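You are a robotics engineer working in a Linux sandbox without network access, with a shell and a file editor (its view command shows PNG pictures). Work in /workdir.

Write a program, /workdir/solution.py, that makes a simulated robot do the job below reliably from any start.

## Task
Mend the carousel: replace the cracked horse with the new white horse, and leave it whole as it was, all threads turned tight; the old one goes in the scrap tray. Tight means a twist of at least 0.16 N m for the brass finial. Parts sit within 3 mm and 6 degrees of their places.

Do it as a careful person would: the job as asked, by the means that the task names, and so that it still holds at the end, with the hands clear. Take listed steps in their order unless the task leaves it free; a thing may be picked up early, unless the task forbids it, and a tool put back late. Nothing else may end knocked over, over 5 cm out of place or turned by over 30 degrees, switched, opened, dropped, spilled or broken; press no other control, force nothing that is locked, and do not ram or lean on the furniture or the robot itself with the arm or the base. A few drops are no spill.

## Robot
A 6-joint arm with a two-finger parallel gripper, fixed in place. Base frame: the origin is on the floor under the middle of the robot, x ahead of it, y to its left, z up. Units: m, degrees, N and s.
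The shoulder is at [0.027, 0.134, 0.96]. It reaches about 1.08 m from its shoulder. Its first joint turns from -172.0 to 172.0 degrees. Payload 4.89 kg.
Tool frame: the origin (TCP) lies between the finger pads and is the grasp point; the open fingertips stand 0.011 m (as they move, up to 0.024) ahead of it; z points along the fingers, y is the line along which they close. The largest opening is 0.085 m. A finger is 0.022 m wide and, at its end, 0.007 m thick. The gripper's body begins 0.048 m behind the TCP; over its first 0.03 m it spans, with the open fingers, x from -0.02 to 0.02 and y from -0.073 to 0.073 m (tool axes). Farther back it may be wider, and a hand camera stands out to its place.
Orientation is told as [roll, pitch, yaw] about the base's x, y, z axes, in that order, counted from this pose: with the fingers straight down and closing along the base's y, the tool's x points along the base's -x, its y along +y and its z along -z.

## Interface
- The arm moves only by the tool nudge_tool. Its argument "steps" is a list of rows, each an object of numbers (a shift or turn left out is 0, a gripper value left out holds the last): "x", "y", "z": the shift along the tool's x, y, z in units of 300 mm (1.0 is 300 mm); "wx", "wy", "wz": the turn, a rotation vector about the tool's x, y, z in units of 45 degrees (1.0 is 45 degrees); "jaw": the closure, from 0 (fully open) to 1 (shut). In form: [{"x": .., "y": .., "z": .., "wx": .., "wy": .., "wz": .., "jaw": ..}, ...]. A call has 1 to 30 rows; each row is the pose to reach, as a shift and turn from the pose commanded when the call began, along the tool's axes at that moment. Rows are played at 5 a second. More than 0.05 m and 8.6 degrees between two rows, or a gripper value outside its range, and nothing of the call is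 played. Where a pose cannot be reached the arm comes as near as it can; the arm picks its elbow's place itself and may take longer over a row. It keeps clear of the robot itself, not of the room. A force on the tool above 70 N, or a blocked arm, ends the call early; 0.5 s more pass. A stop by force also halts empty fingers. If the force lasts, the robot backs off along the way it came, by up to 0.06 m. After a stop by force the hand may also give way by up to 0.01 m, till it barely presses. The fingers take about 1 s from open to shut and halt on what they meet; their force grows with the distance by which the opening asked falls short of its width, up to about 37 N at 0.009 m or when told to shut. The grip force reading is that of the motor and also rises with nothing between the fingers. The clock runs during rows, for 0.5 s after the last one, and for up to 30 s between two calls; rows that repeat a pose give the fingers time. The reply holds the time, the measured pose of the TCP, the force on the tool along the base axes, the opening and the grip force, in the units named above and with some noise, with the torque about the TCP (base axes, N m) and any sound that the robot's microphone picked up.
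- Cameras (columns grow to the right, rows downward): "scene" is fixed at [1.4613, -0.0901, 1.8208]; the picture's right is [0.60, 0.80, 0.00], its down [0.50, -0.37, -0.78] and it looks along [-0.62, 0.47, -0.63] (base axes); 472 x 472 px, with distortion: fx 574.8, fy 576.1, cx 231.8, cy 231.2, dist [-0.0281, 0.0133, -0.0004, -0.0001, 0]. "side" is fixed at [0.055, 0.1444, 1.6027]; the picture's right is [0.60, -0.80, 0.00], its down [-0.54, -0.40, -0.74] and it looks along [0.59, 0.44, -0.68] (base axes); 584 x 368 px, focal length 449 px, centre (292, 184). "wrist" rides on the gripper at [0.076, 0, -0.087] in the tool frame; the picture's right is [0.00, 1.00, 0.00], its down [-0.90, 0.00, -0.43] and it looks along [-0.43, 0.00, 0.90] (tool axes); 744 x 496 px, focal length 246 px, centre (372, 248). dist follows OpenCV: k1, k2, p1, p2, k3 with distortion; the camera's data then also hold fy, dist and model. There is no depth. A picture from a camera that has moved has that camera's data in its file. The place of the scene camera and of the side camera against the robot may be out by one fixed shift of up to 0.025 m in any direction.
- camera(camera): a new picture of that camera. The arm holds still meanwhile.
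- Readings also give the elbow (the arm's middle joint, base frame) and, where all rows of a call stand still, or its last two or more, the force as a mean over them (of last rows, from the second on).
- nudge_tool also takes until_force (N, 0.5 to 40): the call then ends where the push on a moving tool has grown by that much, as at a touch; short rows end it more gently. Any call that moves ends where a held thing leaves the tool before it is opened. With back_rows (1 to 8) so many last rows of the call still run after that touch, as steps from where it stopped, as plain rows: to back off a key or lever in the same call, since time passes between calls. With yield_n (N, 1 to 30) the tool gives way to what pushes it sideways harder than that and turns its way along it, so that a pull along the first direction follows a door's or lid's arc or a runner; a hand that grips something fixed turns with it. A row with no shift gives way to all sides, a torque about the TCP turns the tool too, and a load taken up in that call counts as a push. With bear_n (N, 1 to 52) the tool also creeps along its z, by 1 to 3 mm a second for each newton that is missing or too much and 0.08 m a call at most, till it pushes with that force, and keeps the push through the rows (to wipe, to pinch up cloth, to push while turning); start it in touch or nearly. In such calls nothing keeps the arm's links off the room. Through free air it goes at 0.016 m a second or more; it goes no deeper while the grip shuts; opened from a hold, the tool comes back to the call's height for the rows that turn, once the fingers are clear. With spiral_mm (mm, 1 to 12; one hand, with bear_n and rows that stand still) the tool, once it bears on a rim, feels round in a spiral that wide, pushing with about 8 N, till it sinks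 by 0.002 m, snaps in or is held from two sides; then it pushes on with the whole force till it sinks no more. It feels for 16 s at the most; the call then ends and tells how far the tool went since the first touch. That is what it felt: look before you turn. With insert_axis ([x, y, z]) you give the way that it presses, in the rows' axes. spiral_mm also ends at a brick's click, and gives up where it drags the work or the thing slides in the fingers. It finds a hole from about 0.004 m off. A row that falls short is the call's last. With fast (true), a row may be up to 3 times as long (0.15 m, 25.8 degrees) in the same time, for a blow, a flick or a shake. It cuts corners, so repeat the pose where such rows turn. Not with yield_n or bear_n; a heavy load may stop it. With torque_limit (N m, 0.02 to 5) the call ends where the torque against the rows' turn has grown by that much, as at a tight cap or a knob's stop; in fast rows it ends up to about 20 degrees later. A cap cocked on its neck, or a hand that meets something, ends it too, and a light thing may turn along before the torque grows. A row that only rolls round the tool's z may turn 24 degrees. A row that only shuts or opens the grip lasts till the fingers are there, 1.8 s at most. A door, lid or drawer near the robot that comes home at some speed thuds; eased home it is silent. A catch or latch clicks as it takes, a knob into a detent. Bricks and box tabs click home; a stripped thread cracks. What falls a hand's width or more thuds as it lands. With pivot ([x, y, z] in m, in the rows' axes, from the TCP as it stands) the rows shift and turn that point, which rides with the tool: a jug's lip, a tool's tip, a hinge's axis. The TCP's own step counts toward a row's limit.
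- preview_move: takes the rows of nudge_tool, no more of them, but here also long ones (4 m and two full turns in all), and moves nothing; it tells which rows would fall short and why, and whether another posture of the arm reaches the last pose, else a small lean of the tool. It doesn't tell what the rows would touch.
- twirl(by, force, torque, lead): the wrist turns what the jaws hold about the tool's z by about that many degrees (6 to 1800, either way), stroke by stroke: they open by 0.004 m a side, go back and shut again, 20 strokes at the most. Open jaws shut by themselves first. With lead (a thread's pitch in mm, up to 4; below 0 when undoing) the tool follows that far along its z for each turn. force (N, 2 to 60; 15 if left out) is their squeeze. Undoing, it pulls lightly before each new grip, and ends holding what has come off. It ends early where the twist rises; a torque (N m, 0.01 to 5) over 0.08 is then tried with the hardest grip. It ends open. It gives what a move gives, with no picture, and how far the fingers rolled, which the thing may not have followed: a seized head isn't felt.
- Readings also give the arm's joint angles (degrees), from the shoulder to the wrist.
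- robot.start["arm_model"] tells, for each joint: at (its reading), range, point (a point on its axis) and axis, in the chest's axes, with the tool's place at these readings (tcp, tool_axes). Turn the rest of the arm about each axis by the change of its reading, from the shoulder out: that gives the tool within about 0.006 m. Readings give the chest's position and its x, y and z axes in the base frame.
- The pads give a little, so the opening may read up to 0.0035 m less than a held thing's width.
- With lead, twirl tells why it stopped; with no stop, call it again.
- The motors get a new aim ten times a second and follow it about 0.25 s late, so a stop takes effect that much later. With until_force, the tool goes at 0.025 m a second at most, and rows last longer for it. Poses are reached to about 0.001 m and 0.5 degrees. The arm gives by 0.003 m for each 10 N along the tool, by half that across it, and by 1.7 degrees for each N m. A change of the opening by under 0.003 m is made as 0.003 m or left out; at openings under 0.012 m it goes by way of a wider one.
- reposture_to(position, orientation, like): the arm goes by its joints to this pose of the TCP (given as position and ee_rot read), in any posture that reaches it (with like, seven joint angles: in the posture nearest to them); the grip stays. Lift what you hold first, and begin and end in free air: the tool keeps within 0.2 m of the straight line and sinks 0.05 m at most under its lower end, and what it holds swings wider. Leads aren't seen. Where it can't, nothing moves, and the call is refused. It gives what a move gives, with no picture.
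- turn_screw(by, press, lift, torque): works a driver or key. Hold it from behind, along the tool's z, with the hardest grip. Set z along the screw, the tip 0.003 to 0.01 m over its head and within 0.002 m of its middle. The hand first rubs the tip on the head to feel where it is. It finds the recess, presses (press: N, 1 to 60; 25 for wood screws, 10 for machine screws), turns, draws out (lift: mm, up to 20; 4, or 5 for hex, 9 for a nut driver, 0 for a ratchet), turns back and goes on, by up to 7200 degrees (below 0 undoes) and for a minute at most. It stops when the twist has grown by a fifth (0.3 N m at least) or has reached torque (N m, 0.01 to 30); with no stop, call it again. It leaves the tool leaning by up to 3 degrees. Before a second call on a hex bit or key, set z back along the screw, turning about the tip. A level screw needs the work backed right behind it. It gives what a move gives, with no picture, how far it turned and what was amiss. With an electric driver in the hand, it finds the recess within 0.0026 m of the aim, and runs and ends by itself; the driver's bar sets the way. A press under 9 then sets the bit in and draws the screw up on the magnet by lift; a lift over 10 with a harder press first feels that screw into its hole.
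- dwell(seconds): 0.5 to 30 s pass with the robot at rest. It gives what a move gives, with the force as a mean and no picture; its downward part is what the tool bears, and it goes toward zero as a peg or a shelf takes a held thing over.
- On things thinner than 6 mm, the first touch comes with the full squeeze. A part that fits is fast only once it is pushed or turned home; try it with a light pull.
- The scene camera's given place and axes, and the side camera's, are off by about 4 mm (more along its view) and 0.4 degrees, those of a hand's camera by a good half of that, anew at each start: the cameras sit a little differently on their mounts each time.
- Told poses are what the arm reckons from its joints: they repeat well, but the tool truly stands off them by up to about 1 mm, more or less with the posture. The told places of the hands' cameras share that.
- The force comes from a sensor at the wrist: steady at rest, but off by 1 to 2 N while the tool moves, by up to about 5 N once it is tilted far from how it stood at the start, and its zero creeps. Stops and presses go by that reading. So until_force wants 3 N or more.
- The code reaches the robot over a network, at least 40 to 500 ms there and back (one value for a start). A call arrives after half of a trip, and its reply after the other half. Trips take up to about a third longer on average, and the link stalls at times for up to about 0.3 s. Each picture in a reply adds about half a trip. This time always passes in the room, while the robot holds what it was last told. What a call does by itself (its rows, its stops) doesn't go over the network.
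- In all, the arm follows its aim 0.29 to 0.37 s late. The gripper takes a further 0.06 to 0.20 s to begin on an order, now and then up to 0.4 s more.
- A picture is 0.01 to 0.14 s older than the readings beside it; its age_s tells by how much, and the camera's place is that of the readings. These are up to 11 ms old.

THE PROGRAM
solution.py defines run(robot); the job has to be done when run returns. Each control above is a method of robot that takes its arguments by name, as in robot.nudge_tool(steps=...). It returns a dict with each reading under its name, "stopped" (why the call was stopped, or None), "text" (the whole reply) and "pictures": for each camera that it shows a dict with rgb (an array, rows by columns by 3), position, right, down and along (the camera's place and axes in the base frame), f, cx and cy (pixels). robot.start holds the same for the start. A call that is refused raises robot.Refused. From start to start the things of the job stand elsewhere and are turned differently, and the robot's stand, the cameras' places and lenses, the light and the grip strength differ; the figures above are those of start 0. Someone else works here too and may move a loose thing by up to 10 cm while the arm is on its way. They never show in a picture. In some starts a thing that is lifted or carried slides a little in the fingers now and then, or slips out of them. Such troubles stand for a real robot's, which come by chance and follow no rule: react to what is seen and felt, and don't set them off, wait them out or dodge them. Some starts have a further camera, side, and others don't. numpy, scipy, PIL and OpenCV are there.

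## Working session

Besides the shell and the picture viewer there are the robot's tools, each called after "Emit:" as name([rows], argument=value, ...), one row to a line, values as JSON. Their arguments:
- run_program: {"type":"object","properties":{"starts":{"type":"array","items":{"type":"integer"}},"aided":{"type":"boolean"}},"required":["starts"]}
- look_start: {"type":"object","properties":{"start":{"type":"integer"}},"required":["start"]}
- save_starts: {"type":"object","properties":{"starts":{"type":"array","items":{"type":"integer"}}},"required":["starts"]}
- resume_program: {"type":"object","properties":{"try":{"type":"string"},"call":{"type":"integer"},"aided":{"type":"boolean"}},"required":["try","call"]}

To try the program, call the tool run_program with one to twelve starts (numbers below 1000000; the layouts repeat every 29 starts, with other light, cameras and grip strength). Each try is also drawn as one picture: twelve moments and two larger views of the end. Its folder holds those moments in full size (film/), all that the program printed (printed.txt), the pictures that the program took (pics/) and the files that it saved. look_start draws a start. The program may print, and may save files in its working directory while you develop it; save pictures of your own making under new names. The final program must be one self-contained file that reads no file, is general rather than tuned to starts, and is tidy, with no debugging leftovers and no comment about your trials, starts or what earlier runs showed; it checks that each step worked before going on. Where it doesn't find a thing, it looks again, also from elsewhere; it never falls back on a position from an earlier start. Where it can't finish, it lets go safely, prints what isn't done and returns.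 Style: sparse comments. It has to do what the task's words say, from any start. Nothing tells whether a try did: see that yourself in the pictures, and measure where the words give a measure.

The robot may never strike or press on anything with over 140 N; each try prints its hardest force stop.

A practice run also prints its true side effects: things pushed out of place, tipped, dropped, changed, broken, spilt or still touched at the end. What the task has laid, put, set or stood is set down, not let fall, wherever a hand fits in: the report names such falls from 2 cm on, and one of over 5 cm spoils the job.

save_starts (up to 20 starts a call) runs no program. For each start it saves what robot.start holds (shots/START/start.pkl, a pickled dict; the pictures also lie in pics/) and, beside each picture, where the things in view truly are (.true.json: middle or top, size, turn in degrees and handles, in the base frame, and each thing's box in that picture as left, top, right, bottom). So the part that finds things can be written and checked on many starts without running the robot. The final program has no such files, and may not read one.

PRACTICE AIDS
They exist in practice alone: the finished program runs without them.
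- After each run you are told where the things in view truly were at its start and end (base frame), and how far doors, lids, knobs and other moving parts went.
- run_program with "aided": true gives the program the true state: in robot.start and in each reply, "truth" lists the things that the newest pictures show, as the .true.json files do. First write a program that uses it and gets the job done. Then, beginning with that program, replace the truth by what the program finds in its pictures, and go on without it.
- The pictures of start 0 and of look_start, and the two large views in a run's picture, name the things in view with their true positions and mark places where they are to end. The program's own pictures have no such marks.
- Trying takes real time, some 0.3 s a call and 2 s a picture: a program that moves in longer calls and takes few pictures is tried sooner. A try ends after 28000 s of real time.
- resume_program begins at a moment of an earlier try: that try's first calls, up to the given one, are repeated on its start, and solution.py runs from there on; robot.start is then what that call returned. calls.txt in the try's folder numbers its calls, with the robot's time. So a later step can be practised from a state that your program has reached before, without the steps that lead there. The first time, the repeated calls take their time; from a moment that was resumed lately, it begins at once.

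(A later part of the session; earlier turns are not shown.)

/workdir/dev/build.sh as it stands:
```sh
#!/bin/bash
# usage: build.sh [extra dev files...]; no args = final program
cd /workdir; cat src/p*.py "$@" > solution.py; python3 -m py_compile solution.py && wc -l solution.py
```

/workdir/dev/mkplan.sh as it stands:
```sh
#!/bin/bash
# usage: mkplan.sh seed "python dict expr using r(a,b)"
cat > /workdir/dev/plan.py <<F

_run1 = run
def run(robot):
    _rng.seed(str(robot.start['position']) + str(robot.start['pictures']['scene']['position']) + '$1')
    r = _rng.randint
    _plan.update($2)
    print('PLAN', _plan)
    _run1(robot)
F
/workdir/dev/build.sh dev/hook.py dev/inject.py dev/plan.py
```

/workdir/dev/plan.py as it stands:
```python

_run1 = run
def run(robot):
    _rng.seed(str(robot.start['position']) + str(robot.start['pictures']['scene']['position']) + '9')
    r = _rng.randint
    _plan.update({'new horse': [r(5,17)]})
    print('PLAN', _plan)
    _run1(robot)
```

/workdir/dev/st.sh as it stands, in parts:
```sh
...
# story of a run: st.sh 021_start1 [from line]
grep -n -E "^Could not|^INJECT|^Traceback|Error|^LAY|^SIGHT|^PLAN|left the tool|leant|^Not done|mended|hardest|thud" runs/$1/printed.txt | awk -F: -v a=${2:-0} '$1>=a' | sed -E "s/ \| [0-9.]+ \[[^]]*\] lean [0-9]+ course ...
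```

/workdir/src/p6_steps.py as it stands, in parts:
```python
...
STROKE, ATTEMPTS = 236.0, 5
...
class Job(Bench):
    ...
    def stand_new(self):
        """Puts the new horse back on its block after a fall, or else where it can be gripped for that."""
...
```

Emit:
run_program(starts=[5002,5004,5007,5012,5020,5021,5022,5023,5024,5026], aided=true)

```text
start 5002: the program ran to its end; ended at 843 s after 313 calls; force stops 0; side effects: none; picture: runs/052_start5002/film.png
truly, at the start (base frame, m): carousel base middle [0.517, 0.594, 0.899], turned 4.0 degrees; white horse middle [0.749, 0.622, 0.855], turned -5.0 degrees; white horse middle [0.567, 0.598, 0.891], turned 94.0 degrees; white horse middle [0.512, 0.644, 0.891], turned -176.0 degrees; white horse middle [0.467, 0.59, 0.891], turned -86.0 degrees; striped canopy middle [0.517, 0.594, 0.961], turned 4.0 degrees; brass finial middle [0.517, 0.594, 1.004], turned 4.0 degrees; cracked horse middle [0.521, 0.544, 0.891], turned 4.0 degrees; scrap tray top [0.305, 0.615, 0.804], turned 0.0 degrees
truly, at the end (base frame, m): carousel base middle [0.517, 0.594, 0.899], turned 4.0 degrees; white horse middle [0.669, 0.58, 0.807], turned -93.0 degrees; white horse middle [0.567, 0.598, 0.891], turned 94.0 degrees; white horse middle [0.512, 0.644, 0.891], turned -176.0 degrees; white horse middle [0.467, 0.59, 0.891], turned -86.0 degrees; striped canopy middle [0.452, 0.784, 0.827], turned -15.0 degrees; brass finial middle [0.332, 0.754, 0.815], turned 71.0 degrees; cracked horse middle [0.303, 0.607, 0.811], turned -16.0 degrees; scrap tray top [0.305, 0.615, 0.804], turned 0.0 degrees; scrap tray middle [0.305, 0.615, 0.817], turned 0.0 degrees
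truly, parts that move: top wrapping sideboard drawer slides from 0 (shut) to 308 (open) mm: 0 at the start, 0 to 0 on the way, 0 at the end; right wrapping sideboard door turns from 0 (shut) to 108 (open) degrees: 0 at the start, 0 to 0 on the way, 0 at the end
                                                                                                                                                                                                                                                                                                                                                                                                                                                                                                                                                                                                                                                                                                                                                                                                                                                                                                                                                                                                                                                                                                                                                                                                                                                                                                                                                                                                                                                                                                                                                                                                                                                                                                                                                                                                                                                                                                                                                                                                                                                                                                                                                                                                                         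                                                                                                                                                                                                                                                                                                                                                                         .

start 5004: the program ran to its end; ended at 686 s after 345 calls; force stops 0; side effects: none; picture: runs/052_start5004/film.png
truly, at the start (base frame, m): carousel base middle [0.617, 0.605, 0.899], turned 4.0 degrees; white horse middle [0.813, 0.544, 0.855], turned -10.0 degrees; white horse middle [0.667, 0.609, 0.891], turned 94.0 degrees; white horse middle [0.567, 0.601, 0.891], turned -86.0 degrees; striped canopy middle [0.617, 0.605, 0.961], turned 4.0 degrees; brass finial middle [0.617, 0.605, 1.004], turned 4.0 degrees; cracked horse middle [0.621, 0.555, 0.891], turned 4.0 degrees; scrap tray top [0.405, 0.615, 0.804], turned 0.0 degrees
truly, at the end (base frame, m): carousel base middle [0.617, 0.604, 0.899], turned 3.0 degrees; white horse middle [0.621, 0.554, 0.891], turned 2.0 degrees; white horse middle [0.667, 0.608, 0.891], turned 93.0 degrees; striped canopy middle [0.617, 0.603, 0.961], turned 3.0 degrees; brass finial middle [0.617, 0.604, 1.004], turned 78.0 degrees; cracked horse middle [0.408, 0.62, 0.811], turned 125.0 degrees; scrap tray top [0.405, 0.615, 0.804], turned 0.0 degrees; scrap tray middle [0.405, 0.615, 0.817], turned 0.0 degrees
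truly, parts that move: top wrapping sideboard drawer slides from 0 (shut) to 308 (open) mm: 0 at the start, 0 to 0 on the way, 0 at the end
                                                                                                                                                                                                                                                                                                                                                                                                                                                                                                                                                                                                                                                                                                                                                                                                                                                                                                                                                                                                                                                                                                                                                                                                                                                                                                                                                                                                                                                                                                                                                                                                                                                                                                                                                                                                                                                                                                                                                                                                                                                                                                                                                                                                                                                                                                                                                   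                                                                                                                                                                                                                                               .

start 5007: the program ran to its end; ended at 765 s after 358 calls; force stops 0; side effects: none; picture: runs/052_start5007/film.png
truly, at the start (base frame, m): carousel base middle [0.622, 0.593, 0.899], turned -30.0 degrees; white horse middle [0.858, 0.476, 0.855], turned -5.0 degrees; white horse middle [0.666, 0.569, 0.891], turned 60.0 degrees; white horse middle [0.646, 0.637, 0.891], turned 150.0 degrees; white horse middle [0.578, 0.617, 0.891], turned -120.0 degrees; striped canopy middle [0.622, 0.593, 0.961], turned -30.0 degrees; brass finial middle [0.622, 0.593, 1.004], turned -30.0 degrees; cracked horse middle [0.598, 0.549, 0.891], turned -30.0 degrees; scrap tray top [0.405, 0.515, 0.804], turned 0.0 degrees; tissue box middle [0.149, 0.579, 0.836], turned 18.0 degrees
truly, at the end (base frame, m): carousel base middle [0.622, 0.593, 0.899], turned -30.0 degrees; white horse middle [0.598, 0.549, 0.891], turned -30.0 degrees; white horse middle [0.666, 0.569, 0.891], turned 60.0 degrees; white horse middle [0.646, 0.637, 0.891], turned 150.0 degrees; white horse middle [0.578, 0.617, 0.891], turned -120.0 degrees; striped canopy middle [0.622, 0.593, 0.961], turned -30.0 degrees; brass finial middle [0.622, 0.593, 1.004], turned 38.0 degrees; cracked horse middle [0.403, 0.507, 0.811], turned -30.0 degrees; scrap tray top [0.405, 0.514, 0.804], turned 0.0 degrees; scrap tray middle [0.405, 0.514, 0.817], turned 0.0 degrees
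truly, parts that move: top wrapping sideboard drawer slides from 0 (shut) to 308 (open) mm: 0 at the start, 0 to 0 on the way, 0 at the end; middle wrapping sideboard drawer slides from 0 (shut) to 308 (open) mm: 0 at the start, 0 to 0 on the way, 0 at the end; right wrapping sideboard door turns from 0 (shut) to 108 (open) degrees: 0 at the start, 0 to 0 on the way, 0 at the end
                                                                                                                                                                                                                                                                                                                                                                                                                                                                                                                                                                                                                                                                                                                                                                                                                                                                                                                                                                                                                                                                                                                                                                                                                                                                                                                                                                                                                                                                                                                                                                                                                                                                                                                                                                                                                                                                                                                                                                                                                                                                                                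                                                                                                                                                                                                                                                                                                                                                                                                                                                                                                  .

start 5012: the program ran to its end; ended at 828 s after 360 calls; force stops 0; side effects: none; picture: runs/052_start5012/film.png
truly, at the start (base frame, m): carousel base middle [0.6, 0.625, 0.899], turned 6.0 degrees; white horse middle [0.797, 0.559, 0.855], turned 28.0 degrees; white horse middle [0.649, 0.631, 0.891], turned 96.0 degrees; white horse middle [0.593, 0.675, 0.891], turned -174.0 degrees; white horse middle [0.55, 0.619, 0.891], turned -84.0 degrees; striped canopy middle [0.6, 0.625, 0.961], turned 6.0 degrees; brass finial middle [0.6, 0.625, 1.004], turned 6.0 degrees; cracked horse middle [0.606, 0.575, 0.891], turned 6.0 degrees; scrap tray top [0.405, 0.615, 0.804], turned 0.0 degrees
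truly, at the end (base frame, m): carousel base middle [0.599, 0.625, 0.899], turned 6.0 degrees; white horse middle [0.606, 0.575, 0.891], turned 6.0 degrees; white horse middle [0.649, 0.631, 0.891], turned 96.0 degrees; white horse middle [0.593, 0.674, 0.891], turned -174.0 degrees; white horse middle [0.55, 0.619, 0.891], turned -84.0 degrees; striped canopy middle [0.599, 0.624, 0.961], turned 6.0 degrees; brass finial middle [0.599, 0.625, 1.004], turned 51.0 degrees; cracked horse middle [0.413, 0.617, 0.811], turned 108.0 degrees; scrap tray top [0.406, 0.615, 0.804], turned 0.0 degrees; scrap tray middle [0.406, 0.615, 0.817], turned 0.0 degrees
truly, parts that move: top wrapping sideboard drawer slides from 0 (shut) to 308 (open) mm: 0 at the start, 0 to 0 on the way, 0 at the end; right wrapping sideboard door turns from 0 (shut) to 108 (open) degrees: 0 at the start, 0 to 0 on the way, 0 at the end; left wrapping sideboard door turns from 0 (shut) to 108 (open) degrees: 0 at the start, 0 to 0 on the way, 0 at the end
                                                                                                                                                                                                                                                                                                                                                                                                                                                                                                                                                                                                                                                                                                                                                                                                                                                                                                                                                                                                                                                                                                                                                                                                                                                                                                                                                                                                       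                                                                                                                                                                                                                                                                                                                                                                                                                                                                                                                                                                                                                                                                                                                                                                                                                                                                                                                                                                                                                                                                                                                                                                                           .

start 5020: the program ran to its end; ended at 630 s after 332 calls; force stops 0; side effects: none; picture: runs/052_start5020/film.png
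truly, at the start (base frame, m): carousel base middle [0.535, 0.653, 0.899], turned -1.0 degrees; white horse middle [0.747, 0.613, 0.855], turned -30.0 degrees; white horse middle [0.585, 0.653, 0.891], turned 89.0 degrees; white horse middle [0.485, 0.653, 0.891], turned -91.0 degrees; striped canopy middle [0.535, 0.653, 0.961], turned -1.0 degrees; brass finial middle [0.535, 0.653, 1.004], turned -1.0 degrees; cracked horse middle [0.535, 0.603, 0.891], turned -1.0 degrees; scrap tray top [0.305, 0.665, 0.804], turned 0.0 degrees
truly, at the end (base frame, m): carousel base middle [0.535, 0.654, 0.899], turned -1.0 degrees; white horse middle [0.536, 0.603, 0.891], turned -1.0 degrees; white horse middle [0.585, 0.654, 0.891], turned 89.0 degrees; white horse middle [0.485, 0.654, 0.891], turned -91.0 degrees; striped canopy middle [0.535, 0.654, 0.961], turned -1.0 degrees; brass finial middle [0.535, 0.654, 1.004], turned 55.0 degrees; cracked horse middle [0.298, 0.667, 0.811], turned -119.0 degrees; scrap tray top [0.305, 0.665, 0.804], turned 0.0 degrees; scrap tray middle [0.305, 0.665, 0.817], turned 0.0 degrees
truly, parts that move: top wrapping sideboard drawer slides from 0 (shut) to 308 (open) mm: 0 at the start, 0 to 0 on the way, 0 at the end; middle wrapping sideboard drawer slides from 0 (shut) to 308 (open) mm: 0 at the start, 0 to 0 on the way, 0 at the end; right wrapping sideboard door turns from 0 (shut) to 108 (open) degrees: 0 at the start, 0 to 0 on the way, 0 at the end
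                                                                                                                                                                                                                                                                                                                                                                                                                                                                                                                                                                                                                                                                                                                                                                                                                                                                                                                                                                                                                                                                                                                                                                                                                                                                                                                                                                                                                                                                                                                                                                                                                                                                                                                                                                                                                                                                                                                                                                                                                                                                                                                                                                                                                                                                                                                                                                                                                                                                                                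                                                                                                  .

start 5021: the program ran to its end; ended at 732 s after 296 calls; force stops 0; side effects: carousel horse on the floor; picture: runs/052_start5021/film.png
truly, at the start (base frame, m): carousel base middle [0.56, 0.641, 0.899], turned -15.0 degrees; white horse middle [0.738, 0.576, 0.855], turned -24.0 degrees; white horse middle [0.512, 0.653, 0.891], turned -105.0 degrees; striped canopy middle [0.56, 0.641, 0.961], turned -15.0 degrees; brass finial middle [0.56, 0.641, 1.004], turned -15.0 degrees; cracked horse middle [0.549, 0.592, 0.891], turned -15.0 degrees; scrap tray top [0.355, 0.615, 0.804], turned 0.0 degrees
truly, at the end (base frame, m): carousel base middle [0.56, 0.641, 0.899], turned -15.0 degrees; white horse middle [1.093, 0.342, 0.007], turned 111.0 degrees; white horse middle [0.609, 0.629, 0.891], turned 75.0 degrees; white horse middle [0.572, 0.689, 0.891], turned 165.0 degrees; white horse middle [0.511, 0.652, 0.891], turned -105.0 degrees; striped canopy middle [0.496, 0.801, 0.827], turned -5.0 degrees; brass finial middle [0.375, 0.77, 0.815], turned 48.0 degrees; cracked horse middle [0.347, 0.612, 0.811], turned -51.0 degrees; scrap tray top [0.355, 0.614, 0.804], turned 0.0 degrees; scrap tray middle [0.355, 0.614, 0.817], turned 0.0 degrees; wooden block middle [0.737, 0.576, 0.808], turned -24.0 degrees
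truly, parts that move: top wrapping sideboard drawer slides from 0 (shut) to 308 (open) mm: 0 at the start, 0 to 0 on the way, 0 at the end; middle wrapping sideboard drawer slides from 0 (shut) to 308 (open) mm: 0 at the start, 0 to 0 on the way, 0 at the end
                                                                                                                                                                                                                                                                                                                                                                                                                                                                                                                                                                                                                                                                                                                                                                                                                                                                                                                                                                                                                                                                                                                                                                                                                                                                                                                                                                                                                                                                                                                                                                                                                                                                                                                                                                                                                                                                                                                                                                                                                                                                                                                                                                                                                          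                                                                                                                                                                                                                                                                                                                                                                        .

start 5022: the program ran to its end; ended at 440 s after 252 calls; force stops 0; side effects: none; picture: runs/052_start5022/film.png
truly, at the start (base frame, m): carousel base middle [0.47, 0.58, 0.899], turned 9.0 degrees; white horse middle [0.62, 0.542, 0.855], turned -11.0 degrees; white horse middle [0.519, 0.588, 0.891], turned 99.0 degrees; white horse middle [0.461, 0.629, 0.891], turned -171.0 degrees; white horse middle [0.42, 0.571, 0.891], turned -81.0 degrees; striped canopy middle [0.47, 0.58, 0.961], turned 9.0 degrees; brass finial middle [0.47, 0.58, 1.004], turned 9.0 degrees; cracked horse middle [0.478, 0.53, 0.891], turned 9.0 degrees; scrap tray top [0.255, 0.565, 0.804], turned 0.0 degrees
truly, at the end (base frame, m): carousel base middle [0.47, 0.579, 0.899], turned 9.0 degrees; white horse middle [0.479, 0.53, 0.891], turned 9.0 degrees; white horse middle [0.519, 0.588, 0.891], turned 99.0 degrees; white horse middle [0.461, 0.629, 0.891], turned -171.0 degrees; white horse middle [0.421, 0.571, 0.891], turned -81.0 degrees; striped canopy middle [0.47, 0.579, 0.961], turned 9.0 degrees; brass finial middle [0.47, 0.579, 1.004], turned 79.0 degrees; cracked horse middle [0.249, 0.558, 0.811], turned -29.0 degrees; scrap tray top [0.255, 0.565, 0.804], turned 0.0 degrees; scrap tray middle [0.255, 0.565, 0.817], turned 0.0 degrees; wooden block middle [0.62, 0.542,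 0.808], turned -11.0 degrees
truly, parts that move: top wrapping sideboard drawer slides from 0 (shut) to 308 (open) mm: 0 at the start, 0 to 0 on the way, 0 at the end; middle wrapping sideboard drawer slides from 0 (shut) to 308 (open) mm: 0 at the start, 0 to 0 on the way, 0 at the end
                                                                                                                                                                                                                                                                                                                                                                                                                                                                                                                                                                                                                                                                                                                                                                                                                                                                                                                                                                                                                                                                                                                                                                                                                                                                                                                                                                                                                                                                                                                                                                                                                                                                                                                                                                                                                                                                                                                                                                                                                                                                                                                                                                                            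                                                                                                                                                                                                                                                                                                                                                                                                      .

start 5023: the program ran to its end; ended at 596 s after 306 calls; force stops 0; side effects: none; picture: runs/052_start5023/film.png
truly, at the start (base frame, m): carousel base middle [0.56, 0.669, 0.899], turned 21.0 degrees; white horse middle [0.628, 0.486, 0.855], turned 3.0 degrees; white horse middle [0.606, 0.688, 0.891], turned 111.0 degrees; white horse middle [0.541, 0.715, 0.891], turned -159.0 degrees; white horse middle [0.514, 0.65, 0.891], turned -69.0 degrees; striped canopy middle [0.56, 0.669, 0.961], turned 21.0 degrees; brass finial middle [0.56, 0.669, 1.004], turned 21.0 degrees; cracked horse middle [0.579, 0.622, 0.891], turned 21.0 degrees; scrap tray top [0.355, 0.565, 0.804], turned 0.0 degrees
truly, at the end (base frame, m): carousel base middle [0.56, 0.669, 0.899], turned 21.0 degrees; white horse middle [0.58, 0.622, 0.891], turned 21.0 degrees; white horse middle [0.606, 0.688, 0.891], turned 111.0 degrees; white horse middle [0.541, 0.715, 0.891], turned -159.0 degrees; white horse middle [0.514, 0.65, 0.891], turned -69.0 degrees; striped canopy middle [0.56, 0.669, 0.961], turned 21.0 degrees; brass finial middle [0.56, 0.669, 1.004], turned 57.0 degrees; cracked horse middle [0.35, 0.56, 0.811], turned -37.0 degrees; scrap tray top [0.355, 0.565, 0.804], turned 0.0 degrees; scrap tray middle [0.355, 0.565, 0.817], turned 0.0 degrees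; wooden block middle [0.628, 0.481, 0.808], turned 2.0 degrees
truly, parts that move: top wrapping sideboard drawer slides from 0 (shut) to 308 (open) mm: 0 at the start, 0 to 0 on the way, 0 at the end; middle wrapping sideboard drawer slides from 0 (shut) to 308 (open) mm: 0 at the start, 0 to 0 on the way, 0 at the end; right wrapping sideboard door turns from 0 (shut) to 108 (open) degrees: 0 at the start, 0 to 0 on the way, 0 at the end
                                                                                                                                                                                                                                                                                                                                                                                                                                                                                                                                                                                                                                                                                                                                                                                                                                                                                                                                                                                                                                                                                                                                                                                                                                                                                                                                                                                                                                                                                                                                                                                                                                                                                                                                                                                                                                                                                                                                                                                                                                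                                                                                                                                                                                                                                                                                                                                                                                                                                                                                                                                                                  .

start 5024: the program ran to its end; ended at 489 s after 261 calls; force stops 0; side effects: none; picture: runs/052_start5024/film.png
truly, at the start (base frame, m): carousel base middle [0.59, 0.6, 0.899], turned 8.0 degrees; white horse middle [0.781, 0.551, 0.855], turned -25.0 degrees; white horse middle [0.639, 0.608, 0.891], turned 98.0 degrees; white horse middle [0.581, 0.649, 0.891], turned -172.0 degrees; white horse middle [0.54, 0.592, 0.891], turned -82.0 degrees; striped canopy middle [0.59, 0.6, 0.961], turned 8.0 degrees; brass finial middle [0.59, 0.6, 1.004], turned 8.0 degrees; cracked horse middle [0.598, 0.551, 0.891], turned 8.0 degrees; scrap tray top [0.355, 0.615, 0.804], turned 0.0 degrees
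truly, at the end (base frame, m): carousel base middle [0.59, 0.6, 0.899], turned 8.0 degrees; white horse middle [0.598, 0.55, 0.891], turned 8.0 degrees; white horse middle [0.639, 0.608, 0.891], turned 98.0 degrees; white horse middle [0.581, 0.649, 0.891], turned -172.0 degrees; white horse middle [0.54, 0.592, 0.891], turned -82.0 degrees; striped canopy middle [0.59, 0.6, 0.961], turned 8.0 degrees; brass finial middle [0.59, 0.6, 1.004], turned 81.0 degrees; cracked horse middle [0.349, 0.609, 0.811], turned -51.0 degrees; scrap tray top [0.355, 0.615, 0.804], turned 0.0 degrees; scrap tray middle [0.355, 0.615, 0.817], turned 0.0 degrees
truly, parts that move: top wrapping sideboard drawer slides from 0 (shut) to 308 (open) mm: 0 at the start, 0 to 0 on the way, 0 at the end; middle wrapping sideboard drawer slides from 0 (shut) to 308 (open) mm: 0 at the start, 0 to 0 on the way, 0 at the end
                                                                                                                                                                                                                                                                                                                                                                                                                                                                                                                                                                                                                                                                                                                                                                                                                                                                                                                                                                                                                                                                                                                                                                                                                                                                                                                                                                                                                                                                                                                                           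                                                                                                                                                                                                                                                                                                                                                                                                                                                                                                                                                                                                                                                                                                                                                                                                                                                                                                                                                                                                                                                       .

start 5026: the program ran to its end; ended at 462 s after 265 calls; force stops 0; side effects: none; picture: runs/052_start5026/film.png
truly, at the start (base frame, m): carousel base middle [0.522, 0.709, 0.899], turned 23.0 degrees; white horse middle [0.74, 0.655, 0.855], turned -22.0 degrees; white horse middle [0.568, 0.73, 0.891], turned 113.0 degrees; white horse middle [0.502, 0.755, 0.891], turned -157.0 degrees; white horse middle [0.476, 0.689, 0.891], turned -67.0 degrees; striped canopy middle [0.522, 0.709, 0.961], turned 23.0 degrees; brass finial middle [0.522, 0.709, 1.004], turned 23.0 degrees; cracked horse middle [0.542, 0.664, 0.891], turned 23.0 degrees; scrap tray top [0.305, 0.715, 0.804], turned 0.0 degrees
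truly, at the end (base frame, m): carousel base middle [0.522, 0.71, 0.899], turned 22.0 degrees; white horse middle [0.542, 0.664, 0.891], turned 23.0 degrees; white horse middle [0.568, 0.73, 0.891], turned 112.0 degrees; white horse middle [0.502, 0.756, 0.891], turned -158.0 degrees; white horse middle [0.476, 0.69, 0.891], turned -68.0 degrees; striped canopy middle [0.522, 0.711, 0.961], turned 22.0 degrees; brass finial middle [0.522, 0.71, 1.004], turned 89.0 degrees; cracked horse middle [0.312, 0.72, 0.811], turned 126.0 degrees; scrap tray top [0.305, 0.715, 0.804], turned 0.0 degrees; scrap tray middle [0.305, 0.715, 0.817], turned 0.0 degrees
truly, parts that move: top wrapping sideboard drawer slides from 0 (shut) to 308 (open) mm: 0 at the start, 0 to 0 on the way, 0 at the end
                                                                                                                                                                                                                                                                                                                                                                                                                                                                                                                                                                                                                                                                                                                                                                                                                                                                                                                                                                                                                                                                                                                                                                                                                                                                                                                                                                                                                                                                                                                                                                                                                                                          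                                                                                                                                                                                                                                                                                                                                                                                                                                                                                                                                                                                                                                                                                                                                                                                                                                                                                                                                        .
```

```bash
cd /workdir; python3 dev/st.py 052 16 "cracked horse" finial canopy | cut -c1-170; grep -h "^PLAN" runs/052_*/printed.txt | tr '\n' ' '; grep -c "stand_new.seat" runs/052_*/printed.txt
```

```text
== 052_start5002
180: INJECT new horse row 2 of 12 fit_new.carry.go [0.6702, 0.5721, 0.9308] 0
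198: see new horse v37 near 670,581,810: 0.83 714,571,813 l104 c-112 T 715,571,814 l104
261: Could not fit the new horse: stopped in row 6: the held thing left the tool.
277: see new horse v50 near 704,596,810: 0.87 688,601,813 l104 c-157 T 688,601,814 l103
285: lay new horse 668,646,808 l90 c-110
305: see new horse v56 near 647,589,810: 0.88 650,598,807 l90 c-109 T 651,598,807 l90
313: Could not fit the new horse: stopped in row 8: the held thing left the tool.
329: see new horse v62 near 658,600,810: 0.87 665,624,807 l90 c-83 T 666,625,807 l90
362: Could not fit the new horse: stopped in row 19: the held thing left the tool.
378: see new horse v71 near 749,620,810: 0.52 754,666,846 l68 c85 T 754,665,847 l67
385: lay new horse 706,579,820 l90 c170
405: see new horse v77 near 647,589,810: 0.85 657,581,807 l90 c-180 T 657,580,807 l90
413: lay new horse 647,648,804 l80 c-90
415: Could not fit the new horse: stopped in row 4: the held thing left the tool.
420: Not done: fit the new horse; put the canopy back; screw the finial tight.
== 052_start5004
183: INJECT new horse row 3 of 10 fit_new.carry.go [0.7109, 0.5394, 0.9367] 0
201: see new horse v37 near 711,547,810: 0.71 704,553,830 l61 c176 T 705,553,832 l61
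206: lay new horse 252,615,820 l90 c-90
227: see new horse v43 near 252,554,810: 0.87 247,563,806 l90 c-98 T 246,564,807 l90
454: The carousel is mended.
== 052_start5007
182: INJECT new horse row 9 of 13 fit_new.carry.go [0.6492, 0.4999, 0.9658] 0
200: see new horse v37 near 652,506,810: 0.62 764,465,834 l129 c-25 T 763,466,832 l129
207: see new horse v40 near 771,461,810: 0.61 764,465,833 l129 c-26 T 763,466,832 l129
215: lay new horse 662,514,865 l129 c-90
235: see new horse v46 near 663,467,810: 0.76 662,473,834 l129 c-90 T 662,475,832 l129
241: lay new horse 662,527,821 l90 c-90
262: see new horse v52 near 662,467,810: 0.87 660,473,808 l90 c-98 T 661,474,807 l90
473: The carousel is mended.
== 052_start5012
174: INJECT new horse row 1 of 10 fit_new.carry.go [0.7362, 0.5574, 0.9298] 0
192: see new horse v37 near 736,565,810: 0.81 735,586,814 l103 c159 T 736,587,813 l103
198: lay new horse 737,575,824 l103 c-130
200: Could not fit the new horse: stopped in row 10: the held thing left the tool.
216: see new horse v43 near 744,617,810: 0.68 851,503,807 l90 c70 T 853,503,807 l90
223: see new horse v46 near 854,512,810: 0.80 851,504,807 l90 c70 T 853,503,807 l90
231: lay new horse 191,550,804 l80 c10
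252: see new horse v52 near 249,560,810: 0.85 240,559,807 l91 c10 T 240,558,807 l90
256: Could not fit the new horse: the new horse is not in the fingers.
272: see new horse v57 near 249,561,810: 0.77 158,557,808 l90 c10 T 158,556,807 l90
468: The carousel is mended.
== 052_start5020
186: INJECT new horse row 8 of 10 fit_new.carry.go [0.6033, 0.5844, 0.9656] 0
204: see new horse v37 near 605,592,810: 0.80 685,556,807 l90 c115 T 684,556,807 l90
209: lay new horse 290,918,804 l80 c-90
231: see new horse v43 near 290,858,810: 0.90 290,867,807 l90 c-91 T 291,867,807 l90
437: The carousel is mended.
== 052_start5021
179: INJECT new horse row 2 of 10 fit_new.carry.go [0.6525, 0.5617, 0.927] 0
197: see new horse v37 near 655,568,810: 0.10 565,568,872 l128 c135 T 609,629,891 l0
286: Could not fit the new horse: the new horse is not found.
302: see new horse v78 near 655,568,810: 0.09 561,560,868 l123 c120 T 609,629,891 l0
372: Could not fit the new horse: the new horse is not found.
377: Not done: fit the new horse; put the canopy back; screw the finial tight.
== 052_start5022
176: INJECT new horse row 1 of 8 fit_new.carry.go [0.5665, 0.5249, 0.9359] 0
342: The carousel is mended.
== 052_start5023
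181: INJECT new horse row 3 of 9 fit_new.carry.go [0.6017, 0.557, 0.9452] 1
199: see new horse v37 near 600,564,810: 0.78 626,571,807 l91 c72 T 627,571,807 l90
204: lay new horse 715,585,821 l90 c-70
226: see new horse v43 near 735,529,810: 0.81 732,542,807 l91 c-64 T 731,542,807 l90
403: The carousel is mended.
== 052_start5024
184: INJECT new horse row 1 of 9 fit_new.carry.go [0.7116, 0.5444, 0.9311] 0
348: The carousel is mended.
== 052_start5026
179: INJECT new horse row 3 of 15 fit_new.carry.go [0.6844, 0.6576, 0.9311] 0
349: The carousel is mended.
PLAN {'new horse': [6]} PLAN {'new horse': [7]} PLAN {'new horse': [13]} PLAN {'new horse': [5]} PLAN {'new horse': [12]} PLAN {'new horse': [6]} PLAN {'new horse': [5]} PLAN {'new horse': [7]} PLAN {'new horse': [5]} PLAN {'new horse': [7]} runs/052_start5002/printed.txt:12
runs/052_start5004/printed.txt:6
runs/052_start5007/printed.txt:9
runs/052_start5012/printed.txt:4
runs/052_start5020/printed.txt:10
runs/052_start5021/printed.txt:0
runs/052_start5022/printed.txt:0
runs/052_start5023/printed.txt:5
runs/052_start5024/printed.txt:0
runs/052_start5026/printed.txt:0
```

```bash
cd /workdir; sed -n '198,262p;305,314p;329,363p' runs/052_start5002/printed.txt | grep -v "^LOOK\|^SPOT\|close_ups" | sed 's/fit_new\.//; s/; the commanded pose.*//' | cut -c1-200
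```

```text
SIGHTINGS new horse ['v37', 'v38', 'v39'] near [670. 581. 810.] 0.83 [714. 571. 813.] lean 104 course -112 | 0.83 [714. 571. 813.] lean 104 course -112  TRUE [0.715, 0.571, 0.814] yaw -19.0 tilt 104 z
  #143 320.3 stand_new.pick_up.travel.go [0.6893, 0.5108, 0.8501] [0.0, 40.0, -112.2] F[2.4, 0.0, -0.2] T0.19 w0.0179 g0 q6 141  
  #144 321.9 stand_new.pick_up.grip.settle.go [0.6892, 0.5108, 0.8502] [0.0, 40.0, -112.2] F[2.4, 0.1, -0.4] T0.19 w0.0179 g0 q6 141  
  #145 324.4 stand_new.pick_up.grip.touch [0.6963, 0.5283, 0.8282] [0.0, 40.0, -112.2] F[2.7, -0.1, -0.4] T0.23 w0.0179 g0 q6 142  
  #146 326.3 stand_new.pick_up.grip.jaws [0.6963, 0.5282, 0.8283] [0.1, 40.0, -112.2] F[2.46, 0.04, -0.11] T0.15 w0.0040 g34 q6 142  
  #147 328.1 stand_new.pick_up.go [0.6964, 0.5283, 0.84] [0.0, 40.0, -112.2] F[2.2, 0.5, -1.2] T0.14 w0.0040 g34 q6 142  
  #148 335.1 stand_new.carry.go [0.7372, 0.5794, 0.9062] [48.0, -34.4, 28.5] F[2.4, -0.1, -0.9] T0.25 w0.0040 g36 q6 -13  
  #149 338.4 stand_new.carry.go [0.7513, 0.5958, 0.9274] [0.5, -63.6, 95.9] F[2.44, -0.14, -0.68] T0.28 w0.0040 g34 q6 -64  
HAND new horse [747.5 621.8 833.7] yaw 174.1 lean 0.6 sup 0.83 moved [-0.5  0.7 -1.3]  TRUE [0.747, 0.62, 0.885] yaw 174.0 tilt 1 z [0.834, 0.936]
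  #151 340.8 stand_new.seat.settle.go [0.752, 0.5968, 0.9119] [-1.3, -63.5, 98.1] F[2.5, 0.1, -0.4] T0.30 w0.0040 g35 q6 -65  
  #152 342.2 stand_new.seat.feel [0.752, 0.5968, 0.912] [-1.3, -63.5, 98.1] F[2.41, 0.21, -0.28] T0.27 w0.0040 g35 q6 -65  
  #153 345.1 stand_new.seat.touch [0.7521, 0.5969, 0.8979] [-1.4, -63.7, 98.1] F[3.0, 0.2, 0.8] T0.33 w0.0040 g35 q6 -65 stopped in row 10: TOUCH 
  #154 346.5 stand_new.seat.feel [0.7521, 0.5969, 0.8979] [-1.3, -63.6, 98.1] F[2.82, 0.2, 0.23] T0.29 w0.0040 g35 q6 -65  
  #155 348.2 stand_new.release.jaws [0.7521, 0.5969, 0.8979] [-1.3, -63.6, 98.1] F[2.82, 0.03, -0.2] T0.33 w0.0179 g0 q6 -65  
  #156 350.1 stand_new.release.go [0.7549, 0.5704, 0.9108] [-1.3, -63.6, 98.1] F[2.5, 0.6, -0.7] T0.29 w0.0179 g0 q6 -69  
  #157 354.8 take_new.sight.travel.go [0.7041, 0.5827, 1.02] [0.1, -15.0, 62.0] F[1.0, 0.1, 0.0] T0.03 w0.0179 g0 q6 -30  
MATCH new horse [749.4 620.4 804.9] yaw 174.3 lean 0.5 sup 0.89 guess [749.5 621.4 804.9] yaw 174.4 lean 0.0 sup -1.00  TRUE [0.748, 0.621, 0.855] yaw 174.0 tilt 0 z [0.805, 0.906]
  #159 359.9 take_new.sight.travel.go [0.7268, 0.6231, 0.939] [0.2, -25.2, -5.7] F[1.2, 0.4, 0.6] T-0.01 w0.0179 g0 q6 42  
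MATCH new horse [750.4 620.7 804.9] yaw -5.9 lean 0.6 sup 0.58 guess [749.5 621.7 804.8] yaw -5.5 lean 0.0 sup -1.00  TRUE [0.748, 0.621, 0.855] yaw 174.0 tilt 0 z [0.805, 0.906]
MATCH new horse [749.6 620.8 804.8] yaw 174.3 lean 0.5 sup 0.78 guess [749.5 621.7 804.8] yaw 174.5 lean 0.0 sup -1.00  TRUE [0.748, 0.621, 0.855] yaw 174.0 tilt 0 z [0.805, 0.906]
LIKE v42 yaw 174 0.42 coat rgb [177. 170. 155.]
  #161 362.1 take_new.grip.settle.go [0.7297, 0.6233, 0.9339] [0.2, -25.1, -5.7] F[1.1, 0.3, 0.2] T0.00 w0.0179 g0 q6 42  
  #162 363.6 take_new.grip.settle.go [0.7297, 0.6233, 0.9341] [0.2, -25.2, -5.7] F[1.4, 0.3, 0.3] T0.00 w0.0179 g0 q6 42  
  #163 365.2 take_new.grip.settle.go [0.7285, 0.6235, 0.9343] [-0.3, -24.9, -5.5] F[0.8, 0.1, 0.4] T-0.01 w0.0179 g0 q6 42  
  #164 367.9 take_new.grip.touch [0.7413, 0.6221, 0.9073] [-0.2, -24.9, -5.5] F[0.8, 0.5, 0.5] T-0.01 w0.0179 g0 q6 41  
  #165 369.8 take_new.grip.jaws [0.7412, 0.6222, 0.9071] [-0.2, -24.8, -5.5] F[0.87, 0.51, 0.67] T-0.02 w0.0040 g34 q6 41  
  #166 371.9 take_new.go [0.7412, 0.6221, 0.9271] [-0.3, -24.8, -5.5] F[1.5, -0.1, -0.2] T-0.02 w0.0040 g35 q6 41  
  #167 377.2 stand_new.carry.go [0.7491, 0.6139, 0.9375] [-0.1, -24.7, 84.4] F[1.37, 0.34, -0.62] T0.07 w0.0040 g35 q6 -54  
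HAND new horse [750.  621.7 832.8] yaw -96.0 lean 1.8 sup 0.73 moved [ 0.1 -0.5 -2.4]  TRUE [0.75, 0.62, 0.886] yaw -96.0 tilt 0 z [0.835, 0.936]
  #169 379.4 stand_new.seat.settle.go [0.7471, 0.61, 0.9232] [-0.2, -26.6, 85.0] F[1.6, -0.1, 0.4] T0.07 w0.0040 g35 q6 -54  
  #170 380.8 stand_new.seat.feel [0.7471, 0.6099, 0.9232] [-0.2, -26.6, 85.0] F[1.56, -0.12, 0.1] T0.08 w0.0040 g34 q6 -54  
  #171 384.2 stand_new.seat.touch [0.7469, 0.6102, 0.9068] [-0.2, -26.6, 85.0] F[1.7, 0.1, 0.5] T0.11 w0.0040 g35 q6 -54 stopped in row 11: TOUCH 
  #172 385.6 stand_new.seat.feel [0.7469, 0.6102, 0.9068] [-0.2, -26.6, 85.0] F[1.69, -0.03, 0.44] T0.12 w0.0040 g35 q6 -54  
  #173 387.3 stand_new.release.jaws [0.7469, 0.6103, 0.9068] [-0.2, -26.6, 85.0] F[1.69, -0.05, 0.29] T0.12 w0.0179 g0 q6 -54  
  #174 389.0 stand_new.release.go [0.7462, 0.5963, 0.9334] [-0.2, -26.6, 85.0] F[1.6, 0.4, -0.6] T0.07 w0.0179 g0 q6 -55  
  #175 392.7 take_new.sight.travel.go [0.7037, 0.581, 1.0201] [0.1, -15.2, 62.0] F[1.3, 0.1, 0.2] T0.06 w0.0179 g0 q6 -30  
MATCH new horse [748.2 620.2 804.8] yaw 80.6 lean 0.2 sup 0.50 guess [749.  620.8 804.9] yaw 84.4 lean 0.0 sup -1.00  TRUE [0.748, 0.62, 0.855] yaw -95.0 tilt 0 z [0.805, 0.906]
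MATCH new horse [748.1 620.2 804.9] yaw -95.6 lean 0.2 sup 0.77 guess [749.  620.8 804.9] yaw -95.6 lean 0.0 sup -1.00  TRUE [0.748, 0.62, 0.855] yaw -95.0 tilt 0 z [0.805, 0.906]
  #177 397.3 take_new.sight.travel.go [0.7265, 0.6166, 0.9388] [-0.2, -24.9, 9.7] F[1.6, 0.0, 0.2] T0.03 w0.0179 g0 q6 25  
MATCH new horse [748.1 621.  804.9] yaw -95.2 lean 0.3 sup 0.93 guess [748.8 621.  804.9] yaw -95.5 lean 0.0 sup -1.00  TRUE [0.748, 0.62, 0.855] yaw -95.0 tilt 0 z [0.805, 0.906]
LIKE v45 yaw -95 1.00 coat rgb [158. 151. 138.]
  #179 399.5 take_new.grip.settle.go [0.7276, 0.6176, 0.9337] [-0.2, -24.9, 9.8] F[1.3, 0.3, 0.4] T-0.01 w0.0179 g0 q6 25  
  #180 401.0 take_new.grip.settle.go [0.7275, 0.6174, 0.9339] [0.1, -25.3, 9.6] F[1.2, 0.0, 0.2] T-0.01 w0.0179 g0 q6 25  
  #181 402.5 take_new.grip.settle.go [0.7283, 0.6169, 0.9351] [0.1, -25.3, 9.6] F[1.4, 0.2, 0.2] T0.00 w0.0179 g0 q6 25  
  #182 405.2 take_new.grip.touch [0.7405, 0.6189, 0.9071] [-0.1, -25.0, 9.7] F[0.8, 0.4, 0.0] T-0.01 w0.0179 g0 q6 25  
  #183 407.1 take_new.grip.jaws [0.7403, 0.6191, 0.9069] [-0.1, -24.9, 9.7] F[1.04, 0.5, 0.44] T-0.02 w0.0040 g34 q6 25  
  #184 409.2 take_new.go [0.7403, 0.6188, 0.9269] [-0.2, -24.9, 9.8] F[1.4, 0.4, -0.4] T-0.03 w0.0040 g35 q6 25  
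HAND new horse [748.3 620.4 824.8] yaw -95.1 lean 0.3 sup 0.87 moved [ 0.2  0.3 -0.1]  TRUE [0.748, 0.619, 0.876] yaw -95.0 tilt 0 z [0.825, 0.926]
  #186 412.2 carry.go [0.7008, 0.5951, 0.93] [-2.1, -18.3, 37.1] F[1.3, 0.7, -0.2] T0.01 w0.0000 g31 q6 -2 stopped in row 6: the held thing left the tool 
Could not fit the new horse: stopped in row 6: the held thing left the tool
  #187 415.2 recover.feel [0.7009, 0.5952, 0.9299] [-2.1, -18.2, 37.0] F[1.63, 0.34, -0.01] T0.02 w0.0000 g31 q6 -2  
SIGHTINGS new horse ['v56', 'v57', 'v58'] near [647. 589. 810.] 0.88 [650. 598. 807.] lean 90 course -109 | 0.88 [650. 598. 807.] lean 90 course -109  TRUE [0.651, 0.598, 0.807] yaw -19.0 tilt 90 z [0
  #223 532.4 stand_new.pick_up.travel.go [0.6295, 0.5348, 0.8507] [0.3, 39.9, -108.4] F[2.3, 0.6, 0.0] T0.20 w0.0179 g0 q6 141  
  #224 534.9 stand_new.pick_up.grip.touch [0.6353, 0.5527, 0.8284] [0.3, 39.9, -108.4] F[2.2, 0.0, -0.3] T0.19 w0.0179 g0 q6 142  
  #225 536.3 stand_new.pick_up.grip.settle.go [0.6353, 0.5526, 0.8284] [0.3, 39.9, -108.4] F[2.4, 0.0, -0.4] T0.20 w0.0179 g0 q6 142  
  #226 537.8 stand_new.pick_up.grip.settle.go [0.635, 0.5526, 0.8273] [0.3, 39.9, -108.4] F[2.2, 0.0, -0.3] T0.19 w0.0179 g0 q6 142  
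  #227 539.6 stand_new.pick_up.grip.jaws [0.6351, 0.5525, 0.8273] [-0.3, 40.1, -108.8] F[2.25, 0.05, -0.07] T0.18 w0.0040 g35 q6 142  
  #228 541.4 stand_new.pick_up.go [0.6352, 0.5526, 0.8392] [-0.3, 40.1, -108.8] F[2.3, 0.5, -0.7] T0.19 w0.0040 g34 q6 142  
  #229 544.1 stand_new.carry.go [0.6565, 0.5617, 0.8601] [26.0, 34.0, -64.3] F[1.8, 0.2, -0.7] T0.14 w0.0000 g31 q6 106 stopped in row 8: the held thing left the tool 
Could not fit the new horse: stopped in row 8: the held thing left the tool
  #230 547.0 recover.feel [0.6565, 0.5617, 0.86] [26.0, 34.0, -64.3] F[2.08, 0.15, -0.44] T0.19 w0.0000 g31 q6 106  
SIGHTINGS new horse ['v62', 'v63', 'v64'] near [658. 600. 810.] 0.87 [665. 624. 807.] lean 90 course -83 | 0.87 [665. 624. 807.] lean 90 course -83  TRUE [0.666, 0.625, 0.807] yaw 7.0 tilt 90 z [0.8, 
  #243 586.4 stand_new.pick_up.travel.go [0.6739, 0.5585, 0.851] [-0.1, 40.0, -82.5] F[1.9, 0.0, 0.5] T0.17 w0.0179 g0 q6 109  
  #244 589.1 stand_new.pick_up.grip.touch [0.6706, 0.5777, 0.8277] [-0.1, 40.0, -82.5] F[1.9, -0.4, -0.1] T0.14 w0.0179 g0 q6 111  
  #245 590.8 stand_new.pick_up.grip.jaws [0.6706, 0.5776, 0.8278] [-0.1, 40.0, -82.5] F[2.02, -0.17, -0.12] T0.13 w0.0040 g35 q6 111  
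  #246 592.7 stand_new.pick_up.go [0.6707, 0.5773, 0.8402] [-0.1, 40.0, -82.5] F[1.8, 0.1, -0.9] T0.15 w0.0040 g35 q6 111  
  #247 599.8 stand_new.carry.go [0.725, 0.5933, 0.9256] [39.5, -27.4, 26.9] F[2.2, 0.0, -0.4] T0.23 w0.0040 g35 q6 -5  
  #248 603.0 stand_new.carry.go [0.7467, 0.599, 0.9328] [0.1, -49.8, 84.6] F[2.43, -0.17, -0.8] T0.26 w0.0040 g35 q6 -51  
HAND new horse [748.4 620.1 834. ] yaw 174.1 lean 0.7 sup 0.75 moved [ 0.4 -0.  -1. ]  TRUE [0.747, 0.619, 0.885] yaw 175.0 tilt 0 z [0.835, 0.936]
  #250 605.4 stand_new.seat.settle.go [0.7473, 0.6013, 0.9175] [0.0, -49.1, 85.2] F[2.2, 0.5, -0.7] T0.21 w0.0040 g34 q6 -52  
  #251 606.8 stand_new.seat.feel [0.7473, 0.6013, 0.9176] [0.0, -49.1, 85.2] F[2.37, 0.12, -0.48] T0.20 w0.0040 g34 q6 -52  
  #252 610.0 stand_new.seat.touch [0.7474, 0.6012, 0.9034] [-0.1, -49.2, 85.2] F[2.5, 0.9, 0.5] T0.24 w0.0040 g35 q6 -52 stopped in row 11: TOUCH 
  #253 611.5 stand_new.seat.feel [0.7474, 0.6012, 0.9035] [0.0, -49.2, 85.2] F[2.64, 0.46, 0.04] T0.25 w0.0040 g34 q6 -52  
  #254 613.2 stand_new.release.jaws [0.7474, 0.6012, 0.9035] [0.0, -49.2, 85.2] F[2.64, 0.39, -0.2] T0.28 w0.0179 g0 q6 -52  
  #255 615.1 stand_new.release.go [0.7453, 0.5787, 0.9231] [0.0, -49.2, 85.2] F[2.3, 0.8, -0.3] T0.21 w0.0179 g0 q6 -54  
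  #256 619.3 take_new.sight.travel.go [0.7034, 0.5812, 1.0197] [-0.2, -15.1, 62.3] F[1.2, 0.7, 0.8] T0.02 w0.0179 g0 q6 -30  
MATCH new horse [748.7 619.6 804.8] yaw 175.4 lean 0.3 sup 0.86 guess [748.7 620.1 804.9] yaw 174.5 lean 0.0 sup -1.00  TRUE [0.748, 0.62, 0.855] yaw 175.0 tilt 0 z [0.805, 0.906]
  #258 624.4 take_new.sight.travel.go [0.7262, 0.6224, 0.9388] [0.2, -25.1, -4.6] F[1.0, 0.3, 0.6] T-0.02 w0.0179 g0 q6 41  
MATCH new horse [750.  620.2 804.9] yaw -4.8 lean 0.5 sup 0.61 guess [749.  620.4 804.8] yaw -5.3 lean 0.0 sup -1.00  TRUE [0.748, 0.62, 0.855] yaw 175.0 tilt 0 z [0.805, 0.906]
MATCH new horse [749.3 619.9 804.9] yaw 175.3 lean 0.2 sup 0.83 guess [749.  620.4 804.8] yaw 174.7 lean 0.0 sup -1.00  TRUE [0.748, 0.62, 0.855] yaw 175.0 tilt 0 z [0.805, 0.906]
LIKE v67 yaw 175 0.42 coat rgb [180. 173. 159.]
  #260 626.6 take_new.grip.settle.go [0.7285, 0.6214, 0.9348] [0.2, -25.1, -4.6] F[0.7, 0.2, 0.3] T-0.01 w0.0179 g0 q6 41  
  #261 628.1 take_new.grip.settle.go [0.7284, 0.6214, 0.9348] [0.2, -25.1, -4.6] F[0.6, 0.2, 0.5] T-0.02 w0.0179 g0 q6 41  
  #262 629.5 take_new.grip.settle.go [0.7287, 0.6213, 0.9336] [-0.2, -24.8, -4.8] F[0.8, 0.1, 0.4] T0.00 w0.0179 g0 q6 41  
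  #263 632.0 take_new.grip.touch [0.7419, 0.6208, 0.907] [-0.1, -24.8, -4.8] F[1.1, 0.6, 0.5] T-0.04 w0.0179 g0 q6 40  
  #264 633.8 take_new.grip.jaws [0.7419, 0.6208, 0.907] [-0.1, -24.8, -4.8] F[0.9, 0.53, 0.57] T-0.04 w0.0040 g34 q6 40  
  #265 636.0 take_new.go [0.742, 0.6208, 0.9273] [-0.1, -24.9, -4.8] F[1.4, 0.3, -0.1] T-0.04 w0.0040 g34 q6 40  
  #266 640.9 stand_new.carry.go [0.7487, 0.6133, 0.9369] [-0.1, -24.7, 84.7] F[1.26, 0.42, -0.12] T0.04 w0.0000 g31 q6 -54 stopped in row 19: the held thing left the tool 
Could not fit the new horse: stopped in row 19: the held thing left the tool
  #267 643.9 recover.feel [0.7486, 0.6133, 0.9369] [0.0, -24.7, 84.7] F[1.39, 0.24, -0.28] T0.06 w0.0000 g31 q6 -54  
```

```bash
cd /workdir; cat > /tmp/e.py <<'E'
from dev.ed import sub
sub(6,"STROKE, ATTEMPTS = 236.0, 5","STROKE, ATTEMPTS = 236.0, 8")
sub(6,"failures += 3 if isinstance(trouble, Lost) else 1","failures += ATTEMPTS // 2 if isinstance(trouble, Lost) else 1")
sub(6,'''            can_wait = step == job.retrieve_finial or step == job.scrap_old and job.pulled
            if failures >= 3 and can_wait and not job.held:
''','''            can_wait = step == job.retrieve_finial and failures >= ATTEMPTS // 2 \\
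                or step == job.scrap_old and job.pulled and failures >= ATTEMPTS
            if can_wait and not job.held:
''')
E
PYTHONPATH=. python3 /tmp/e.py; dev/build.sh; python3 dev/lint.py; rm -rf dev/src_v7; cp -r src dev/src_v7; dev/mkplan.sh 11 "{'finial': [None, r(8,24)] if r(0,1) else [r(2,14)], 'cracked horse': [r(8,22)] if r(0,1) else [None], 'canopy': [r(8,22)] if r(0,3)==0 else [None]}"
```

```text
1994 solution.py
unused run
attrs stored never loaded set()
2122 solution.py
```

Emit:
run_program(starts=[5030,5031,5032,5033,5034,5035,5036,5037,5038,5039], aided=true)

```text
start 5030: the program ran to its end; ended at 1216 s after 438 calls; force stops 0; side effects: carousel canopy on the floor; picture: runs/053_start5030/film.png
truly, at the start (base frame, m): carousel base middle [0.448, 0.727, 0.899], turned -7.0 degrees; white horse middle [0.651, 0.511, 0.855], turned -18.0 degrees; white horse middle [0.498, 0.721, 0.891], turned 83.0 degrees; white horse middle [0.399, 0.732, 0.891], turned -97.0 degrees; striped canopy middle [0.448, 0.727, 0.961], turned -7.0 degrees; brass finial middle [0.448, 0.727, 1.004], turned -7.0 degrees; cracked horse middle [0.443, 0.677, 0.891], turned -7.0 degrees; scrap tray top [0.255, 0.565, 0.804], turned 0.0 degrees
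truly, at the end (base frame, m): carousel base middle [0.449, 0.727, 0.899], turned -7.0 degrees; white horse middle [0.651, 0.511, 0.855], turned -18.0 degrees; white horse middle [0.498, 0.722, 0.891], turned 83.0 degrees; white horse middle [0.454, 0.777, 0.891], turned 173.0 degrees; white horse middle [0.399, 0.732, 0.891], turned -97.0 degrees; striped canopy middle [0.441, 0.336, 0.031], turned 63.0 degrees; brass finial middle [0.3, 0.722, 0.815], turned 45.0 degrees; cracked horse middle [0.443, 0.677, 0.891], turned -7.0 degrees; scrap tray top [0.255, 0.565, 0.804], turned 0.0 degrees; scrap tray middle [0.255, 0.565, 0.817], turned 0.0 degrees
truly, parts that move: top wrapping sideboard drawer slides from 0 (shut) to 308 (open) mm: 0 at the start, 0 to 0 on the way, 0 at the end
                                                                                                                                                                                                                                                                                                                                                                                                                                                                                                                                                                                                                                                                                                                                                                                                                                                                                                                                                                                                                                                                                                                                                                                                                                                                                                                                                                                                                                                                                                                                                                                                                                                         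                                                                                                                                                                                                                                                                                                                                                                                                                                                                                                                                                                                                                                                                                                                                                                                                                                                                                                                                         .

start 5031: the program ran to its end; ended at 1191 s after 454 calls; force stops 0; side effects: none; picture: runs/053_start5031/film.png
truly, at the start (base frame, m): carousel base middle [0.517, 0.594, 0.899], turned 4.0 degrees; white horse middle [0.749, 0.622, 0.855], turned -5.0 degrees; white horse middle [0.567, 0.598, 0.891], turned 94.0 degrees; white horse middle [0.512, 0.644, 0.891], turned -176.0 degrees; white horse middle [0.467, 0.59, 0.891], turned -86.0 degrees; striped canopy middle [0.517, 0.594, 0.961], turned 4.0 degrees; brass finial middle [0.517, 0.594, 1.004], turned 4.0 degrees; cracked horse middle [0.521, 0.544, 0.891], turned 4.0 degrees; scrap tray top [0.305, 0.615, 0.804], turned 0.0 degrees
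truly, at the end (base frame, m): carousel base middle [0.517, 0.595, 0.899], turned 3.0 degrees; white horse middle [0.521, 0.545, 0.891], turned 3.0 degrees; white horse middle [0.567, 0.599, 0.891], turned 93.0 degrees; white horse middle [0.513, 0.645, 0.891], turned -177.0 degrees; striped canopy middle [0.517, 0.596, 0.961], turned 3.0 degrees; brass finial middle [0.517, 0.595, 1.004], turned 12.0 degrees; cracked horse middle [0.319, 0.61, 0.811], turned 60.0 degrees; scrap tray top [0.307, 0.613, 0.804], turned -1.0 degrees; scrap tray middle [0.307, 0.613, 0.817], turned -1.0 degrees
truly, parts that move: top wrapping sideboard drawer slides from 0 (shut) to 308 (open) mm: 0 at the start, 0 to 0 on the way, 0 at the end; middle wrapping sideboard drawer slides from 0 (shut) to 308 (open) mm: 0 at the start, 0 to 0 on the way, 0 at the end
                                                                                                                                                                                                                                                                                                                                                                                                                                                                                                                                                                                                                                                                                                                                                                                                                                                                                                                                                                                                                                                                                                                                                                                                                                                                                                                                                                                                                                                                                                                                                                                                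                                                                                                                                                                                                                                                                                                                                                                                                                                                                                                                                                                                                                                                                                                                                                                                                                                                                                                                                                                                                  .

start 5032: the program ran to its end; ended at 617 s after 339 calls; force stops 0; side effects: none; picture: runs/053_start5032/film.png
truly, at the start (base frame, m): carousel base middle [0.424, 0.555, 0.899], turned 14.0 degrees; white horse middle [0.591, 0.492, 0.855], turned 2.0 degrees; white horse middle [0.472, 0.568, 0.891], turned 104.0 degrees; white horse middle [0.376, 0.542, 0.891], turned -76.0 degrees; striped canopy middle [0.424, 0.555, 0.961], turned 14.0 degrees; brass finial middle [0.424, 0.555, 1.004], turned 14.0 degrees; cracked horse middle [0.437, 0.507, 0.891], turned 14.0 degrees; scrap tray top [0.205, 0.565, 0.804], turned 0.0 degrees
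truly, at the end (base frame, m): carousel base middle [0.424, 0.555, 0.899], turned 14.0 degrees; white horse middle [0.438, 0.507, 0.891], turned 14.0 degrees; white horse middle [0.472, 0.568, 0.891], turned 104.0 degrees; striped canopy middle [0.425, 0.555, 0.961], turned 14.0 degrees; brass finial middle [0.424, 0.555, 1.004], turned 42.0 degrees; cracked horse middle [0.203, 0.557, 0.811], turned -26.0 degrees; scrap tray top [0.205, 0.565, 0.804], turned 0.0 degrees; scrap tray middle [0.205, 0.565, 0.817], turned 0.0 degrees; wooden block middle [0.59, 0.492, 0.808], turned 2.0 degrees
truly, parts that move: top wrapping sideboard drawer slides from 0 (shut) to 308 (open) mm: 0 at the start, 0 to 0 on the way, 0 at the end; middle wrapping sideboard drawer slides from 0 (shut) to 308 (open) mm: 0 at the start, 0 to 0 on the way, 0 at the end
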